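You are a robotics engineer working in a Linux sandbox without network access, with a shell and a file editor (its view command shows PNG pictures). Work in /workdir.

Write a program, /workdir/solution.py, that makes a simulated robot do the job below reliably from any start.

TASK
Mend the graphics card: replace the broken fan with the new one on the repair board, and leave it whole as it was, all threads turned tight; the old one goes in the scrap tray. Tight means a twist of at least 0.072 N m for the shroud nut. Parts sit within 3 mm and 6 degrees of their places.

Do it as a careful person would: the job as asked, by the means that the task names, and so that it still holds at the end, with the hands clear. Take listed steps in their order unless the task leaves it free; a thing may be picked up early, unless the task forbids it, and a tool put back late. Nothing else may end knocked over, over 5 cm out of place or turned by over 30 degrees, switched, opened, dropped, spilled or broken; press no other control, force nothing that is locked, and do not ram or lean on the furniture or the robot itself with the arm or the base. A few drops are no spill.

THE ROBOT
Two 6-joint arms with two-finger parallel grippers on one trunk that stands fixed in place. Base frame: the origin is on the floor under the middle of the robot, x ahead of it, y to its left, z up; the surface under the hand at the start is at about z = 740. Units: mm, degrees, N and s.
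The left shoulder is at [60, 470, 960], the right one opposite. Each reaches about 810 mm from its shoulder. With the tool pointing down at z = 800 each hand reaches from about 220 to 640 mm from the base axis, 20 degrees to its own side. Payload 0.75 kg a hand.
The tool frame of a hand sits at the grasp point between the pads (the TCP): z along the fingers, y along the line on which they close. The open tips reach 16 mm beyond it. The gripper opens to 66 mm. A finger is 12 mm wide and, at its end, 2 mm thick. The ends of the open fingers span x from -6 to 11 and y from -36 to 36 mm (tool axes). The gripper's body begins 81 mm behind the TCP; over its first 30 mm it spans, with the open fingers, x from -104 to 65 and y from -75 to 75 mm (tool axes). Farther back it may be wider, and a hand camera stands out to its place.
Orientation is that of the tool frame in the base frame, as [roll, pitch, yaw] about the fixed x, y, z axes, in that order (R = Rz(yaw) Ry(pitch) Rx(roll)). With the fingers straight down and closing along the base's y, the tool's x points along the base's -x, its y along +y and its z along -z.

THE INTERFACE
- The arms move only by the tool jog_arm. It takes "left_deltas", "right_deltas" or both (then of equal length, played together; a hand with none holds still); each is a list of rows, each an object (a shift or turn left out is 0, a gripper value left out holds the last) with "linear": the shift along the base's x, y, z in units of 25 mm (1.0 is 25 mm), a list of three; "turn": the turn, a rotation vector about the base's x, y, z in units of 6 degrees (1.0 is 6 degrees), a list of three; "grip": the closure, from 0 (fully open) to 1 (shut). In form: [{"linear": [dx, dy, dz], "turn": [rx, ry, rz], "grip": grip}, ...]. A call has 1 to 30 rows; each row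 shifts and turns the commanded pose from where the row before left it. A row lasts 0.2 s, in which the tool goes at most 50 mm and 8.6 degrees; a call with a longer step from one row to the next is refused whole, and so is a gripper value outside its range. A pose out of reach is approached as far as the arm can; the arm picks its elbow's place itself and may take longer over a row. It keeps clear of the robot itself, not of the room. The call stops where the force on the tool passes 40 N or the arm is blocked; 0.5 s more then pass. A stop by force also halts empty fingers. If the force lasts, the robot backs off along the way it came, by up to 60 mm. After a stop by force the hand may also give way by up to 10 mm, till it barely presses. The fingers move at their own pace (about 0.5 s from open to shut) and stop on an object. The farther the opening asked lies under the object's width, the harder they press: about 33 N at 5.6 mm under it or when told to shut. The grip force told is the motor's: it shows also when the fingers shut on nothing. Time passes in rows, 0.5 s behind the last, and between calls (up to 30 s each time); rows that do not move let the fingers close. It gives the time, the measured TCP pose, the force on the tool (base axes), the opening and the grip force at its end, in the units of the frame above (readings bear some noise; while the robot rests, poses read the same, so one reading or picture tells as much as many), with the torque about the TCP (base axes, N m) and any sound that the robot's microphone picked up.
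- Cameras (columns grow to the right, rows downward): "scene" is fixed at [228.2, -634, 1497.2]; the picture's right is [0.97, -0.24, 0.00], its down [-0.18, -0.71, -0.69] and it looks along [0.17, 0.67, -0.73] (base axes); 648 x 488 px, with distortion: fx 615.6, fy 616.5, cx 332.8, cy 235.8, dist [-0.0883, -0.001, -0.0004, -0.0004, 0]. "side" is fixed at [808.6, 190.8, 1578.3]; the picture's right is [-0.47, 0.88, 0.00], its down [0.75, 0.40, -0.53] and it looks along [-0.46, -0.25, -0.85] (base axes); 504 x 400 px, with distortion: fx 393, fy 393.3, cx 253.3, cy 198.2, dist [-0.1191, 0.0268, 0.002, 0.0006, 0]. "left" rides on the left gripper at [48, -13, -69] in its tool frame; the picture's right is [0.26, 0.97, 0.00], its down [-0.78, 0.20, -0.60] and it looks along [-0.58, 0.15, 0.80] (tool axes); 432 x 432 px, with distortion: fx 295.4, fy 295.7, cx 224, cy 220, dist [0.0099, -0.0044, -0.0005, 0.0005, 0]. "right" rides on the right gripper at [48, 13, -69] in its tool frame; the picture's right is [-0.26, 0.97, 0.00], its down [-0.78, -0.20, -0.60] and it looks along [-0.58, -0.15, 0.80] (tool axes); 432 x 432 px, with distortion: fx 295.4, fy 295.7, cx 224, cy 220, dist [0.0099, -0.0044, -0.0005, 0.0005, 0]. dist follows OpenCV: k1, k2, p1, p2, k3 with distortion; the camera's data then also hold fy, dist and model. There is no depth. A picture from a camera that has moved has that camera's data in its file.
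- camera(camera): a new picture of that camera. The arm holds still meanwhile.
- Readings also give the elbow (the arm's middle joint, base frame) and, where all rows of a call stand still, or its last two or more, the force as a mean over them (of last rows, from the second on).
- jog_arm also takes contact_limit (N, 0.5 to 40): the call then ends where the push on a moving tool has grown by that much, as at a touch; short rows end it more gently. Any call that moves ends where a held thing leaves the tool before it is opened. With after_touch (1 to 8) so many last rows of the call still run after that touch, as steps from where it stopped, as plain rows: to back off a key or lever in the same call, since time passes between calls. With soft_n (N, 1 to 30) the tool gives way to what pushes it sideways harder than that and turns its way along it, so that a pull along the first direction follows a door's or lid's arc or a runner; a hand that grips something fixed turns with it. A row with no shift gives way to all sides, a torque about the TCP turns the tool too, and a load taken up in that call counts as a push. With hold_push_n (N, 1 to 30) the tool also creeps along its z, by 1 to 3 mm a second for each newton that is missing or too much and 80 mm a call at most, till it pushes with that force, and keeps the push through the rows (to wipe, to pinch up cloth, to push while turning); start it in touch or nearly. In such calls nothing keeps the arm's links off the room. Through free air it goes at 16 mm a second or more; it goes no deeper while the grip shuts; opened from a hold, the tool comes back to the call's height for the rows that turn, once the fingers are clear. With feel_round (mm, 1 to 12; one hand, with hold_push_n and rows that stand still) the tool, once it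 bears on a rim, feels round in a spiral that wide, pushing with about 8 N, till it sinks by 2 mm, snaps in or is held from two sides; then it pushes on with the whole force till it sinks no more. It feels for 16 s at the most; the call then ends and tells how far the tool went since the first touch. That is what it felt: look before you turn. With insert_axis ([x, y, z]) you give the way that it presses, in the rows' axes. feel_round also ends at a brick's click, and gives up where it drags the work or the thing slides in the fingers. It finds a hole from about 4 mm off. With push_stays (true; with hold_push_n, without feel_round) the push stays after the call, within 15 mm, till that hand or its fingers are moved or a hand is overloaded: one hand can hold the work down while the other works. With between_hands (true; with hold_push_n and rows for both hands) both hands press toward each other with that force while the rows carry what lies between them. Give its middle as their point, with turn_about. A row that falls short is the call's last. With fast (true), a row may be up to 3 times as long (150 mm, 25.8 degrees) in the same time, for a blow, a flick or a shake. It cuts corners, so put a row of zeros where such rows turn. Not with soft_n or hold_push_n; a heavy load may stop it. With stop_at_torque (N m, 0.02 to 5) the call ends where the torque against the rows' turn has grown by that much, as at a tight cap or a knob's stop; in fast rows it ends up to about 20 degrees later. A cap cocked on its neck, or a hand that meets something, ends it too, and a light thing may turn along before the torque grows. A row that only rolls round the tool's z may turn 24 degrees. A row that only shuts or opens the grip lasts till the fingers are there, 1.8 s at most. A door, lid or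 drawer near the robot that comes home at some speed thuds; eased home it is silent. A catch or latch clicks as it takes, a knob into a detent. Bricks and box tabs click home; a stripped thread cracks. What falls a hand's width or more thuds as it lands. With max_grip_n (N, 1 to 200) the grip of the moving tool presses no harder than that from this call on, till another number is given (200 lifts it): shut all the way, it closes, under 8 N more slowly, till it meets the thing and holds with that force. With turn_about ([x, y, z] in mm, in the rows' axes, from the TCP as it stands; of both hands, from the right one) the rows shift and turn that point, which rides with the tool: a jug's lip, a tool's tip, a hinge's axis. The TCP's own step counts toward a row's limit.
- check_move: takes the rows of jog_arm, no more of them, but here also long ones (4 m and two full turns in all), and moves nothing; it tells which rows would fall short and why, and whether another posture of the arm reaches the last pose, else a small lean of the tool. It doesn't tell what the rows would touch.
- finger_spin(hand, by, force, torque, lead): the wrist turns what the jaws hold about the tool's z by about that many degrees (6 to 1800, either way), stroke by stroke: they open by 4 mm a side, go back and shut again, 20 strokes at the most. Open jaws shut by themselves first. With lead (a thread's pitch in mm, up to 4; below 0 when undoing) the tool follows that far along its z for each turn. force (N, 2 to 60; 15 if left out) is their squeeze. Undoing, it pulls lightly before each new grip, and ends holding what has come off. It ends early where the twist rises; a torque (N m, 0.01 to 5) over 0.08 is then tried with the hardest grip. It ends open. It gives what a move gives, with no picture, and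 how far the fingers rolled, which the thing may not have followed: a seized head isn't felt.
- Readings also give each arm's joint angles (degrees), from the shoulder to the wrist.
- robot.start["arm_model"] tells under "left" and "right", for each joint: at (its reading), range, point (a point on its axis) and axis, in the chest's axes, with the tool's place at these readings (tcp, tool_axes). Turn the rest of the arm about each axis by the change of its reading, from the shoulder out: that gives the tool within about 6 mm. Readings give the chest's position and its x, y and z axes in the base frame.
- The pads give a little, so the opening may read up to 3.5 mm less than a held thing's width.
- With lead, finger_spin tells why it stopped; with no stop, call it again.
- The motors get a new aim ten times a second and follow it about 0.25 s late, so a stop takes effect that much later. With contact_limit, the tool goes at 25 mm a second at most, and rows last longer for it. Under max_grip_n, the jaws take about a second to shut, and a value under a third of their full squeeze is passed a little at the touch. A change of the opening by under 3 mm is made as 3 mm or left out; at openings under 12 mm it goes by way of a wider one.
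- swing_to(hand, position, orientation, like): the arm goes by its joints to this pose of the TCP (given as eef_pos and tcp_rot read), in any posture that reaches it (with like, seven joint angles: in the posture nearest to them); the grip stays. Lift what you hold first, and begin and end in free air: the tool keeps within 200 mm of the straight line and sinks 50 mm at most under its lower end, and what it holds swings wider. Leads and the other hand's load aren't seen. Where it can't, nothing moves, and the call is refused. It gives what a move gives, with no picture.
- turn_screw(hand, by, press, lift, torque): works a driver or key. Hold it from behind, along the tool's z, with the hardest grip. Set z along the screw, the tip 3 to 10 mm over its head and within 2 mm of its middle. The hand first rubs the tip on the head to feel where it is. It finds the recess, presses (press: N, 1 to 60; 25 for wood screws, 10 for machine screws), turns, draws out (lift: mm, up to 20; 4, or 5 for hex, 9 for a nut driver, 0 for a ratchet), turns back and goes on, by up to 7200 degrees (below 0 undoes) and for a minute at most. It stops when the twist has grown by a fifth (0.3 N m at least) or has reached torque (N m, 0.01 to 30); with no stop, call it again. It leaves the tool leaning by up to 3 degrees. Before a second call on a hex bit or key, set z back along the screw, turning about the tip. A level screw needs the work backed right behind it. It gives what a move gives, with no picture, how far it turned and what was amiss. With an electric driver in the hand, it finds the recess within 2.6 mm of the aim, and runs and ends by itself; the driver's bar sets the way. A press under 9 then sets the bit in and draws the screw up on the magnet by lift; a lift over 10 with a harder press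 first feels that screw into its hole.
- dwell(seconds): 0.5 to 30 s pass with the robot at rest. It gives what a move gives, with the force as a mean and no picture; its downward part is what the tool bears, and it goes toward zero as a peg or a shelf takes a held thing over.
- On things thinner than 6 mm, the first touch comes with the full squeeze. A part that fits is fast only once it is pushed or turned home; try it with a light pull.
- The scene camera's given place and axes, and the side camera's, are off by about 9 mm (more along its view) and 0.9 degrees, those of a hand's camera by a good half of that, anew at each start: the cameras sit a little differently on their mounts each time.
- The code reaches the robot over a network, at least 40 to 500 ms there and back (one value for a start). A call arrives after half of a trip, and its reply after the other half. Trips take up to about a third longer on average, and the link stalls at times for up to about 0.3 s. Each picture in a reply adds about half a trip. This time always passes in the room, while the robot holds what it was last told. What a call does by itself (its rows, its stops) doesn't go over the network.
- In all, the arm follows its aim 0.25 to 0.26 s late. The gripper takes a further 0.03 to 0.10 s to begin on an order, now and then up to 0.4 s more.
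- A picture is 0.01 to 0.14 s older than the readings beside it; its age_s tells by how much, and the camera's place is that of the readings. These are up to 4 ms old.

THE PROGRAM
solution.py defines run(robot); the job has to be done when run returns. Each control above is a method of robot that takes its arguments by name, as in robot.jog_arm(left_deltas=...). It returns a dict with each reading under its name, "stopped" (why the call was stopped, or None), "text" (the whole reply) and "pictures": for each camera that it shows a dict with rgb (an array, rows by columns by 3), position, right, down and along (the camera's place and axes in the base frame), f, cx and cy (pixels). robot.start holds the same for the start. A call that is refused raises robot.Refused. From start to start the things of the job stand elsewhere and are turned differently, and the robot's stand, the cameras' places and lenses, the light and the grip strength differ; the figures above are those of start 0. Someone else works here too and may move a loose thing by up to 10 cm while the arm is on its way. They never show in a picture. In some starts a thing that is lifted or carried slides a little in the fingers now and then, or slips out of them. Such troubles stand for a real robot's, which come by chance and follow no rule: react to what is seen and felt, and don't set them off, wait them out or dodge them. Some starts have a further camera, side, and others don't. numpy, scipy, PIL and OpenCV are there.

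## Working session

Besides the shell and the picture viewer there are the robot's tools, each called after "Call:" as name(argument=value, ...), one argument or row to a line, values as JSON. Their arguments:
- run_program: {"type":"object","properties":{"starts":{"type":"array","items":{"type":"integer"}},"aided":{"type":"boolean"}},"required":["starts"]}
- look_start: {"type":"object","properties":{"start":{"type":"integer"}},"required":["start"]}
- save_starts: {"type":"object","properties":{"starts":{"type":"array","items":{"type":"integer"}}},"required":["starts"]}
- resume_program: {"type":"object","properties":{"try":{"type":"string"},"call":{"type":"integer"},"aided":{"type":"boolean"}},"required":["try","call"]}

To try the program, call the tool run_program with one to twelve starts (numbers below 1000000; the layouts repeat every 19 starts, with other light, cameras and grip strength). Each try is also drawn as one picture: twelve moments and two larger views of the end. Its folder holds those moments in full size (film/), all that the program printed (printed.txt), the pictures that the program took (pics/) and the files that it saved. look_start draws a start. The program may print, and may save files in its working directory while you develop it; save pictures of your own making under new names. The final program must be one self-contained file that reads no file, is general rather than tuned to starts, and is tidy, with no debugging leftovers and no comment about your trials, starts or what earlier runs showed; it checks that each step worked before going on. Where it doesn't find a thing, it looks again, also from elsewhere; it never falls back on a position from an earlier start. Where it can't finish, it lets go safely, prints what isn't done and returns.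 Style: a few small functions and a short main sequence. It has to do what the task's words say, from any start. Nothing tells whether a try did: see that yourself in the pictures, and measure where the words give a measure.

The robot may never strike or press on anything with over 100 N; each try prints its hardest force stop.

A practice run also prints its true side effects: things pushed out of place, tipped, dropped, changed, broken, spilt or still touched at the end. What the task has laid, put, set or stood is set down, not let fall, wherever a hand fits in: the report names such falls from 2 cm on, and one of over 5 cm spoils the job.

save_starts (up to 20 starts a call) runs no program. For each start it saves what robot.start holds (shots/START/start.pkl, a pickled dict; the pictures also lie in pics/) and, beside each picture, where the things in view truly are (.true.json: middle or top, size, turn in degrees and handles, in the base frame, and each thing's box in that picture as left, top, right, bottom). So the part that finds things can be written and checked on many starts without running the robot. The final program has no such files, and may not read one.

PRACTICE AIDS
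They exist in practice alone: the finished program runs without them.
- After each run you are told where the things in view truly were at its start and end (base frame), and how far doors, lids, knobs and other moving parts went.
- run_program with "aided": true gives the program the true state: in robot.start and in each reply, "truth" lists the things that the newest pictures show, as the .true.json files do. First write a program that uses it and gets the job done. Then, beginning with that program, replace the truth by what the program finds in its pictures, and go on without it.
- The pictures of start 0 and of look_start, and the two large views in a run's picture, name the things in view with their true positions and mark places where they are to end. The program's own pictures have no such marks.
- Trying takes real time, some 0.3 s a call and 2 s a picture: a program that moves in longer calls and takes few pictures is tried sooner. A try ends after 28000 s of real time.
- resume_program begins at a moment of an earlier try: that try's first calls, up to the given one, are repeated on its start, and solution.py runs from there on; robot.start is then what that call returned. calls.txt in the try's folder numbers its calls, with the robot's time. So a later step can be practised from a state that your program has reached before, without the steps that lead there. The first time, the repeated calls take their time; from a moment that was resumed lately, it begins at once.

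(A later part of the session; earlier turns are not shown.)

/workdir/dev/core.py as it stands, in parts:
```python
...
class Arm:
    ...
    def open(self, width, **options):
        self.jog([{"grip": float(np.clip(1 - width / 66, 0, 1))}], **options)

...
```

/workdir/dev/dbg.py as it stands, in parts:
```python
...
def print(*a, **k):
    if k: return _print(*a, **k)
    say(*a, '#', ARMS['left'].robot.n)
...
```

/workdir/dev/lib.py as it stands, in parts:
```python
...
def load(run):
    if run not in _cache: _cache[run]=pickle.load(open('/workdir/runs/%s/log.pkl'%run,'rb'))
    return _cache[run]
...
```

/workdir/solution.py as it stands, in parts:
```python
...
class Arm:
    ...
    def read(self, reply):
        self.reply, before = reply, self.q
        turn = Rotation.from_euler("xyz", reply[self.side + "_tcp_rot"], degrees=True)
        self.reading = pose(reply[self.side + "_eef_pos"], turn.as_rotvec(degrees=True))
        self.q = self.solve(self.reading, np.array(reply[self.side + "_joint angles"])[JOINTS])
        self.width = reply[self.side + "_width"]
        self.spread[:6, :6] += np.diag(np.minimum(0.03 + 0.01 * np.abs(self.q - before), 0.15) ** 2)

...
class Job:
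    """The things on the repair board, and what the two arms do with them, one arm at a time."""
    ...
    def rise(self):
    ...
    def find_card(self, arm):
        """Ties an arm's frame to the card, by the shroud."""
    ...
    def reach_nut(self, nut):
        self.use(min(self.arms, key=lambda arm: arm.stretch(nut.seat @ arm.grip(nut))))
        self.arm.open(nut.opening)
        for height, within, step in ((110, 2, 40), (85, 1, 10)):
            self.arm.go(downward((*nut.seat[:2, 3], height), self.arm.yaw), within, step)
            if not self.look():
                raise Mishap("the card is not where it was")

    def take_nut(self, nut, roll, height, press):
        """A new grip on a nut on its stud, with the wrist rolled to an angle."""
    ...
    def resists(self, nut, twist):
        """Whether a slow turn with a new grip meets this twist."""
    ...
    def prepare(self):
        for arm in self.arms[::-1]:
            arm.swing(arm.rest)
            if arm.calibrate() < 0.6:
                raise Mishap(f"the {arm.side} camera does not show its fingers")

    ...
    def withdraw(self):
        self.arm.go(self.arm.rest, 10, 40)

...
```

View /workdir/dev/o.png

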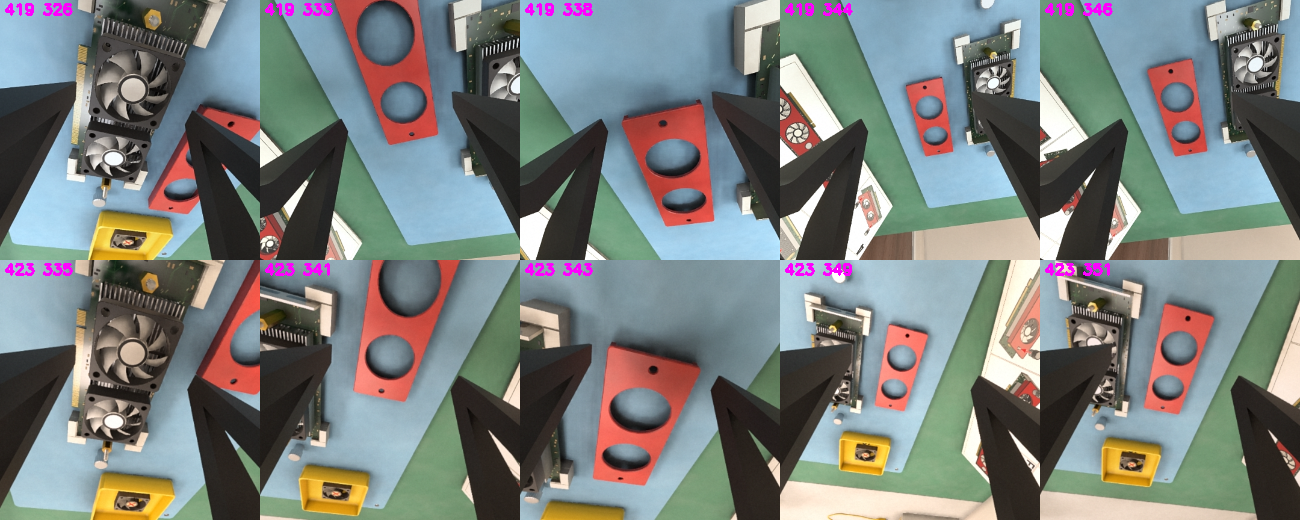

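Call:
run_program(
  starts=[424,425,426,427,428,429,430,431],
)

```text
start 424: the program ran to its end; ended at 1303 s after 730 calls; force stops 0; side effects: none; picture: runs/074_start424/film.png
truly, at the start (base frame, mm): fan shroud middle [393.0, -78.0, 783.0], turned -90.0 degrees; fan middle [419.0, 149.0, 754.0], turned 145.0 degrees; fan middle [393.0, -109.0, 780.0], turned -90.0 degrees; shroud nut middle [393.0, -9.0, 799.0], turned -90.0 degrees; shroud nut middle [393.0, -147.0, 799.0], turned -90.0 degrees; broken fan middle [393.0, -47.0, 780.0], turned -90.0 degrees; scrap tray top [453.0, -313.0, 752.0], turned -90.0 degrees; graphics card middle [389.0, -77.0, 777.0], turned -90.0 degrees; repair board middle [413.0, -78.0, 752.0], turned -90.0 degrees; scrap tray middle [453.0, -313.0, 760.0], turned -90.0 degrees; graphics card leaflet middle [730.0, 15.0, 873.0], turned -104.0 degrees
truly, at the end (base frame, mm): fan shroud middle [394.0, -79.0, 783.0], turned -90.0 degrees; fan middle [394.0, -48.0, 780.0], turned 180.0 degrees; fan middle [394.0, -110.0, 780.0], turned -90.0 degrees; shroud nut middle [393.0, -9.0, 799.0], turned -143.0 degrees; shroud nut middle [393.0, -147.0, 799.0], turned -109.0 degrees; broken fan middle [453.0, -312.0, 758.0], turned -90.0 degrees; scrap tray top [453.0, -313.0, 752.0], turned -90.0 degrees; scrap tray middle [453.0, -313.0, 760.0], turned -90.0 degrees; graphics card middle [389.0, -77.0, 777.0], turned -90.0 degrees; repair board middle [413.0, -78.0, 752.0], turned -90.0 degrees; graphics card leaflet middle [730.0, 15.0, 873.0], turned -104.0 degrees; yellow plug middle [563.0, -777.0, 745.0], turned -90.0 degrees
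the left nut is not where it was

start 425: the program ran to its end; ended at 925 s after 675 calls; force stops 0; side effects: none; picture: runs/074_start425/film.png
truly, at the start (base frame, mm): fan shroud middle [393.0, 72.0, 783.0], turned -90.0 degrees; fan middle [348.0, 295.0, 754.0], turned -71.0 degrees; fan middle [393.0, 41.0, 780.0], turned -90.0 degrees; shroud nut middle [393.0, 141.0, 799.0], turned -90.0 degrees; shroud nut middle [393.0, 3.0, 799.0], turned -90.0 degrees; broken fan middle [393.0, 103.0, 780.0], turned -90.0 degrees; scrap tray top [453.0, -163.0, 752.0], turned -90.0 degrees; scrap tray middle [453.0, -163.0, 760.0], turned -90.0 degrees; graphics card middle [389.0, 73.0, 777.0], turned -90.0 degrees; repair board middle [413.0, 72.0, 752.0], turned -90.0 degrees; graphics card leaflet middle [723.0, 119.0, 873.0], turned -78.0 degrees
truly, at the end (base frame, mm): fan shroud middle [393.0, 73.0, 783.0], turned -90.0 degrees; fan middle [392.0, 104.0, 780.0], turned -90.0 degrees; fan middle [392.0, 42.0, 780.0], turned -91.0 degrees; shroud nut middle [393.0, 142.0, 799.0], turned 155.0 degrees; shroud nut middle [393.0, 4.0, 799.0], turned -176.0 degrees; broken fan middle [452.0, -164.0, 758.0], turned -90.0 degrees; scrap tray top [453.0, -163.0, 752.0], turned -90.0 degrees; scrap tray middle [453.0, -163.0, 760.0], turned -90.0 degrees; graphics card middle [389.0, 74.0, 777.0], turned -90.0 degrees; repair board middle [413.0, 72.0, 752.0], turned -90.0 degrees; yellow plug middle [562.0, -627.0, 745.0], turned -90.0 degrees

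start 426: the program ran to its end; ended at 1148 s after 649 calls; force stops 0; side effects: none; picture: runs/074_start426/film.png
truly, at the start (base frame, mm): fan shroud middle [343.0, -128.0, 783.0], turned -90.0 degrees; fan middle [292.0, 160.0, 754.0], turned -15.0 degrees; fan middle [343.0, -159.0, 780.0], turned -90.0 degrees; shroud nut middle [343.0, -59.0, 799.0], turned -90.0 degrees; shroud nut middle [343.0, -197.0, 799.0], turned -90.0 degrees; broken fan middle [343.0, -97.0, 780.0], turned -90.0 degrees; scrap tray top [403.0, -363.0, 752.0], turned -90.0 degrees; graphics card middle [339.0, -127.0, 777.0], turned -90.0 degrees; scrap tray middle [403.0, -363.0, 760.0], turned -90.0 degrees; repair board middle [363.0, -128.0, 752.0], turned -90.0 degrees; graphics card leaflet middle [683.0, -17.0, 873.0], turned -90.0 degrees
truly, at the end (base frame, mm): fan shroud middle [344.0, -128.0, 783.0], turned -90.0 degrees; fan middle [344.0, -98.0, 780.0], turned 0.0 degrees; fan middle [343.0, -160.0, 780.0], turned -90.0 degrees; shroud nut middle [343.0, -59.0, 799.0], turned -117.0 degrees; shroud nut middle [343.0, -197.0, 799.0], turned -108.0 degrees; broken fan middle [406.0, -363.0, 758.0], turned -89.0 degrees; scrap tray top [403.0, -363.0, 752.0], turned -90.0 degrees; scrap tray middle [403.0, -363.0, 760.0], turned -90.0 degrees; graphics card middle [339.0, -127.0, 777.0], turned -90.0 degrees; repair board middle [363.0, -128.0, 752.0], turned -90.0 degrees; graphics card leaflet middle [683.0, -17.0, 873.0], turned -90.0 degrees; yellow plug middle [512.0, -827.0, 745.0], turned -90.0 degrees
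the new fan is not where it was

start 427: the program ran to its end; ended at 1082 s after 629 calls; force stops 0; side effects: none; picture: runs/074_start427/film.png
truly, at the start (base frame, mm): fan shroud middle [343.0, 22.0, 783.0], turned -90.0 degrees; fan middle [365.0, 238.0, 754.0], turned -73.0 degrees; fan middle [343.0, -9.0, 780.0], turned -90.0 degrees; shroud nut middle [343.0, 91.0, 799.0], turned -90.0 degrees; shroud nut middle [343.0, -47.0, 799.0], turned -90.0 degrees; broken fan middle [343.0, 53.0, 780.0], turned -90.0 degrees; scrap tray top [403.0, -213.0, 752.0], turned -90.0 degrees; graphics card middle [339.0, 23.0, 777.0], turned -90.0 degrees; repair board middle [363.0, 22.0, 752.0], turned -90.0 degrees; scrap tray middle [403.0, -213.0, 760.0], turned -90.0 degrees; graphics card leaflet middle [687.0, 28.0, 873.0], turned -81.0 degrees
truly, at the end (base frame, mm): fan shroud middle [344.0, 21.0, 783.0], turned -90.0 degrees; fan middle [343.0, 53.0, 780.0], turned -90.0 degrees; fan middle [343.0, -10.0, 780.0], turned -90.0 degrees; shroud nut middle [343.0, 91.0, 799.0], turned -171.0 degrees; shroud nut middle [343.0, -47.0, 799.0], turned -105.0 degrees; broken fan middle [406.0, -213.0, 758.0], turned -90.0 degrees; scrap tray top [403.0, -213.0, 752.0], turned -90.0 degrees; scrap tray middle [403.0, -213.0, 760.0], turned -90.0 degrees; graphics card middle [339.0, 23.0, 777.0], turned -90.0 degrees; repair board middle [363.0, 22.0, 752.0], turned -90.0 degrees; yellow plug middle [512.0, -677.0, 745.0], turned -90.0 degrees
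stopped in row 1 (left hand): the held thing left the tool; the commanded pose is now the measured one
stopped in row 7 (right hand): the held thing left the tool; the commanded pose is now the measured one

start 428: the program ran to its end; ended at 1192 s after 713 calls; force stops 0; side effects: none; picture: runs/074_start428/film.png
truly, at the start (base frame, mm): fan shroud middle [393.0, 22.0, 783.0], turned -90.0 degrees; fan middle [453.0, 255.0, 754.0], turned -89.0 degrees; fan middle [393.0, -9.0, 780.0], turned -90.0 degrees; shroud nut middle [393.0, 91.0, 799.0], turned -90.0 degrees; shroud nut middle [393.0, -47.0, 799.0], turned -90.0 degrees; broken fan middle [393.0, 53.0, 780.0], turned -90.0 degrees; scrap tray top [453.0, -213.0, 752.0], turned -90.0 degrees; scrap tray middle [453.0, -213.0, 760.0], turned -90.0 degrees; graphics card middle [389.0, 23.0, 777.0], turned -90.0 degrees; repair board middle [413.0, 22.0, 752.0], turned -90.0 degrees; graphics card leaflet middle [739.0, -71.0, 873.0], turned -90.0 degrees
truly, at the end (base frame, mm): fan shroud middle [394.0, 21.0, 783.0], turned -90.0 degrees; fan middle [393.0, 52.0, 780.0], turned -90.0 degrees; fan middle [393.0, -9.0, 780.0], turned -90.0 degrees; shroud nut middle [393.0, 91.0, 799.0], turned 100.0 degrees; shroud nut middle [393.0, -47.0, 799.0], turned -112.0 degrees; broken fan middle [456.0, -210.0, 758.0], turned -91.0 degrees; scrap tray top [453.0, -213.0, 752.0], turned -90.0 degrees; scrap tray middle [453.0, -213.0, 760.0], turned -90.0 degrees; graphics card middle [389.0, 23.0, 777.0], turned -90.0 degrees; repair board middle [413.0, 22.0, 752.0], turned -90.0 degrees; graphics card leaflet middle [739.0, -71.0, 873.0], turned -90.0 degrees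; yellow plug middle [562.0, -677.0, 745.0], turned -90.0 degrees
the fingers took the broken fan too high, or too near what lies under it
the left nut is not where it was

start 429: the program ran to its end; ended at 925 s after 629 calls; force stops 0; side effects: none; picture: runs/074_start429/film.png
truly, at the start (base frame, mm): fan shroud middle [293.0, -28.0, 783.0], turned -90.0 degrees; fan middle [336.0, 174.0, 754.0], turned -84.0 degrees; fan middle [293.0, -59.0, 780.0], turned -90.0 degrees; shroud nut middle [293.0, 41.0, 799.0], turned -90.0 degrees; shroud nut middle [293.0, -97.0, 799.0], turned -90.0 degrees; broken fan middle [293.0, 3.0, 780.0], turned -90.0 degrees; scrap tray top [353.0, -263.0, 752.0], turned -90.0 degrees; graphics card middle [289.0, -27.0, 777.0], turned -90.0 degrees; scrap tray middle [353.0, -263.0, 760.0], turned -90.0 degrees; repair board middle [313.0, -28.0, 752.0], turned -90.0 degrees; graphics card leaflet middle [613.0, -99.0, 873.0], turned -85.0 degrees
truly, at the end (base frame, mm): fan shroud middle [293.0, -27.0, 783.0], turned -90.0 degrees; fan middle [293.0, 3.0, 780.0], turned -90.0 degrees; fan middle [292.0, -59.0, 780.0], turned -90.0 degrees; shroud nut middle [293.0, 41.0, 799.0], turned -177.0 degrees; shroud nut middle [293.0, -97.0, 799.0], turned -114.0 degrees; broken fan middle [353.0, -262.0, 758.0], turned -90.0 degrees; scrap tray top [353.0, -263.0, 752.0], turned -90.0 degrees; scrap tray middle [353.0, -263.0, 760.0], turned -90.0 degrees; graphics card middle [289.0, -27.0, 777.0], turned -90.0 degrees; repair board middle [313.0, -28.0, 752.0], turned -90.0 degrees; graphics card leaflet middle [613.0, -99.0, 873.0], turned -85.0 degrees; yellow plug middle [463.0, -727.0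, 745.0], turned -90.0 degrees
stopped in row 1 (right hand): the held thing left the tool; the commanded pose is now the measured one

start 430: the program ran to its end; ended at 1002 s after 621 calls; force stops 0; side effects: none; picture: runs/074_start430/film.png
truly, at the start (base frame, mm): fan shroud middle [393.0, -28.0, 783.0], turned -90.0 degrees; fan middle [330.0, 203.0, 754.0], turned 46.0 degrees; fan middle [393.0, -59.0, 780.0], turned -90.0 degrees; shroud nut middle [393.0, 41.0, 799.0], turned -90.0 degrees; shroud nut middle [393.0, -97.0, 799.0], turned -90.0 degrees; broken fan middle [393.0, 3.0, 780.0], turned -90.0 degrees; scrap tray top [453.0, -263.0, 752.0], turned -90.0 degrees; scrap tray middle [453.0, -263.0, 760.0], turned -90.0 degrees; graphics card middle [389.0, -27.0, 777.0], turned -90.0 degrees; repair board middle [413.0, -28.0, 752.0], turned -90.0 degrees; graphics card leaflet middle [725.0, 27.0, 873.0], turned -86.0 degrees
truly, at the end (base frame, mm): fan shroud middle [393.0, -28.0, 783.0], turned -91.0 degrees; fan middle [393.0, 3.0, 780.0], turned 90.0 degrees; fan middle [394.0, -59.0, 780.0], turned -90.0 degrees; shroud nut middle [393.0, 41.0, 799.0], turned 175.0 degrees; shroud nut middle [393.0, -97.0, 799.0], turned -111.0 degrees; broken fan middle [456.0, -260.0, 758.0], turned -89.0 degrees; scrap tray top [453.0, -263.0, 752.0], turned -90.0 degrees; scrap tray middle [453.0, -263.0, 760.0], turned -90.0 degrees; graphics card middle [389.0, -27.0, 777.0], turned -90.0 degrees; repair board middle [413.0, -28.0, 752.0], turned -90.0 degrees; graphics card leaflet middle [725.0, 27.0, 873.0], turned -86.0 degrees

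start 431: the program ran to its end; ended at 903 s after 647 calls; force stops 0; side effects: none; picture: runs/074_start431/film.png
truly, at the start (base frame, mm): fan shroud middle [393.0, -78.0, 783.0], turned -90.0 degrees; fan middle [460.0, 139.0, 754.0], turned 105.0 degrees; fan middle [393.0, -109.0, 780.0], turned -90.0 degrees; shroud nut middle [393.0, -9.0, 799.0], turned -90.0 degrees; shroud nut middle [393.0, -147.0, 799.0], turned -90.0 degrees; broken fan middle [393.0, -47.0, 780.0], turned -90.0 degrees; scrap tray top [453.0, -313.0, 752.0], turned -90.0 degrees; graphics card middle [389.0, -77.0, 777.0], turned -90.0 degrees; repair board middle [413.0, -78.0, 752.0], turned -90.0 degrees; scrap tray middle [453.0, -313.0, 760.0], turned -90.0 degrees
truly, at the end (base frame, mm): fan shroud middle [393.0, -79.0, 783.0], turned -90.0 degrees; fan middle [394.0, -48.0, 780.0], turned 90.0 degrees; fan middle [393.0, -109.0, 780.0], turned -90.0 degrees; shroud nut middle [393.0, -9.0, 799.0], turned -109.0 degrees; shroud nut middle [393.0, -147.0, 799.0], turned -107.0 degrees; broken fan middle [453.0, -313.0, 758.0], turned -90.0 degrees; scrap tray top [453.0, -313.0, 752.0], turned -90.0 degrees; scrap tray middle [453.0, -313.0, 760.0], turned -90.0 degrees; graphics card middle [389.0, -77.0, 777.0], turned -90.0 degrees; repair board middle [413.0, -78.0, 752.0], turned -90.0 degrees; yellow plug middle [563.0, -777.0, 745.0], turned -90.0 degrees
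```

```bash
cd /workdir && cmp solution.py dev/final_073.py && echo same
```

```text
same
```

```bash
cd /workdir && python3 - <<'E'
import glob,cv2,numpy as np
rows=[]
for s in (427,429,428):
    L=[l.split() for l in open(f'runs/074_start{s}/calls.txt') if l[0].isdigit()]
    cams=[int(l[0]) for l in L if l[3].startswith('camera')]
    fs=[f for f in sorted(glob.glob(f'runs/074_start{s}/pics/*.png')) if '/000_' not in f]
    sw=[int(l[0]) for l in L if l[3].startswith('swing')]
    slow=[(int(b[0]),round(float(b[1])-float(a[1]))) for a,b in zip(L,L[1:]) if a[3].startswith('camera') and float(b[1])-float(a[1])>6 and int(b[0])>70]
    print(s,'swings',sw,'slow',slow)
    for c in ([n for n in sw if 20<n<480] or [n for n,_ in slow][:1]):
        k=max(i for i,n in enumerate(cams) if n<c)-(s==428)
        rows.append(np.hstack([cv2.putText(cv2.resize(cv2.imread(fs[i]),(200,200)),f'{s} {cams[i]}',(4,14),0,.5,(255,0,255),2) for i in range(k-1,k+6)]))
cv2.imwrite('dev/o.png',np.vstack(rows))
E
```

```text
427 swings [1, 6, 257, 282, 552, 627] slow [(262, 12), (288, 19)]
429 swings [1, 6, 253, 544, 627] slow [(258, 11)]
428 swings [1, 6, 630, 711] slow [(410, 6), (413, 8), (462, 7)]
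```

View /workdir/dev/o.png

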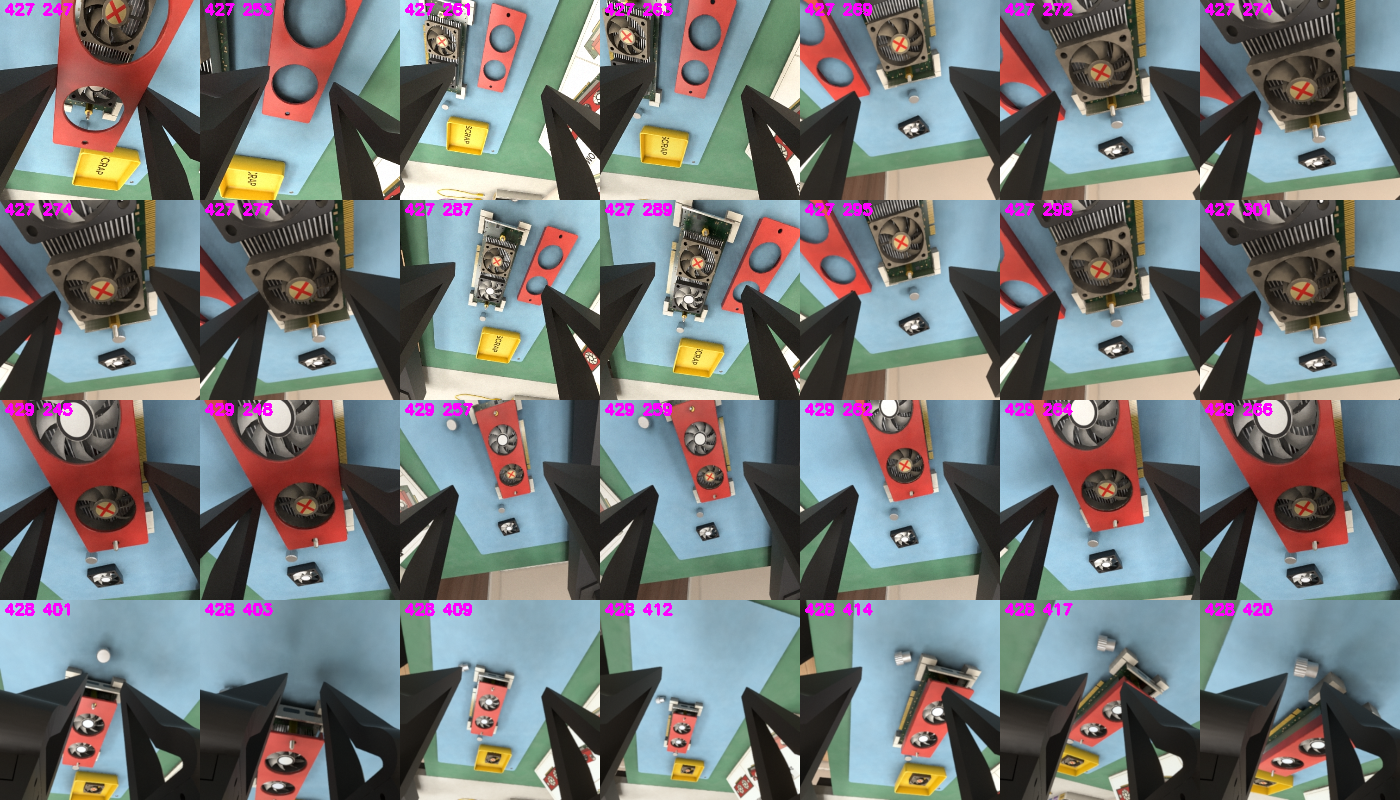

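Call:
save_starts(
  starts=[428],
)

```text
shots/428: start.pkl, pics/000_scene.true.json, pics/000_right.true.json, pics/000_left.true.json, pics/000_side.true.json
```

```bash
cd /workdir && (cat dev/final_073.py; cat <<'E'


def run(robot):
    import pickle
    class P:
        start = pickle.load(open('/workdir/shots/428/start.pkl', 'rb'))
        def __getattr__(s, n): return getattr(robot, n)
    job = Job(P())
    for arm in job.arms: arm.read(robot.start)
    job.prepare()
    for arm in job.arms: job.find_card(arm)
    for nut in job.nuts:
        nut.pose = nut.seat
        job.reach_nut(nut); job.take_nut(nut, 0, 63, 3)
        print(nut.name, 'stopped by 0.08 N m:', job.resists(nut, 0.08))
        job.arm.open(nut.opening); job.rise()
    job.withdraw()
E
) > solution.py && python3 -m py_compile solution.py && ls shots/428
```

```text
pics
start.pkl
```

Call:
resume_program(
  try="074_start428",
  call=713,
)

```text
start 428: the program ran to its end; ended at 1298 s after 82 calls; force stops 0; side effects: none; picture: runs/076_start428/film.png
truly, at the start (base frame, mm): fan shroud middle [393.0, 22.0, 783.0], turned -90.0 degrees; fan middle [453.0, 255.0, 754.0], turned -89.0 degrees; fan middle [393.0, -9.0, 780.0], turned -90.0 degrees; shroud nut middle [393.0, 91.0, 799.0], turned -90.0 degrees; shroud nut middle [393.0, -47.0, 799.0], turned -90.0 degrees; broken fan middle [393.0, 53.0, 780.0], turned -90.0 degrees; scrap tray top [453.0, -213.0, 752.0], turned -90.0 degrees; scrap tray middle [453.0, -213.0, 760.0], turned -90.0 degrees; graphics card middle [389.0, 23.0, 777.0], turned -90.0 degrees; repair board middle [413.0, 22.0, 752.0], turned -90.0 degrees; graphics card leaflet middle [739.0, -71.0, 873.0], turned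 -90.0 degrees
truly, at the end (base frame, mm): fan shroud middle [393.0, 21.0, 783.0], turned -90.0 degrees; fan middle [393.0, 52.0, 780.0], turned -90.0 degrees; fan middle [393.0, -9.0, 780.0], turned -90.0 degrees; shroud nut middle [393.0, 91.0, 799.0], turned 100.0 degrees; shroud nut middle [393.0, -47.0, 799.0], turned -112.0 degrees; broken fan middle [456.0, -210.0, 758.0], turned -91.0 degrees; scrap tray top [453.0, -213.0, 752.0], turned -90.0 degrees; scrap tray middle [453.0, -213.0, 760.0], turned -90.0 degrees; graphics card middle [389.0, 23.0, 777.0], turned -90.0 degrees; repair board middle [413.0, 22.0, 752.0], turned -90.0 degrees; graphics card leaflet middle [739.0, -71.0, 873.0], turned -90.0 degrees; yellow plug middle [562.0, -677.0, 745.0], turned -90.0 degrees
left nut stopped by 0.08 N m: True
right nut stopped by 0.08 N m: True
```

```bash
cd /workdir && cp dev/final_073.py solution.py && cmp solution.py runs/074_start431/solution.py && cmp solution.py runs/073_start412/solution.py && echo "solution.py is the file that was tried" && tail -14 solution.py
```

```text
solution.py is the file that was tried


def run(robot):
    job = Job(robot)
    left, right = job.nuts
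    in_order = [(job.prepare,), (job.survey,), (job.take_off, left), (job.take_off, right), (job.take_off, job.shroud),
                (job.scrap, job.old), (job.install, job.new), (job.install, job.shroud)]
    each_alone = [(job.install, left), (job.install, right), (job.fasten, right), (job.fasten, left)]
    stuck = False
    for step, *things in in_order + each_alone:
        if stuck or not job.persist(step, *things):
            print("not done:", step.__name__.replace("_", " "), *(thing.name for thing in things))
            stuck = stuck or not job.persist(job.recover) or (step, *things) in in_order
    job.persist(job.withdraw)
```

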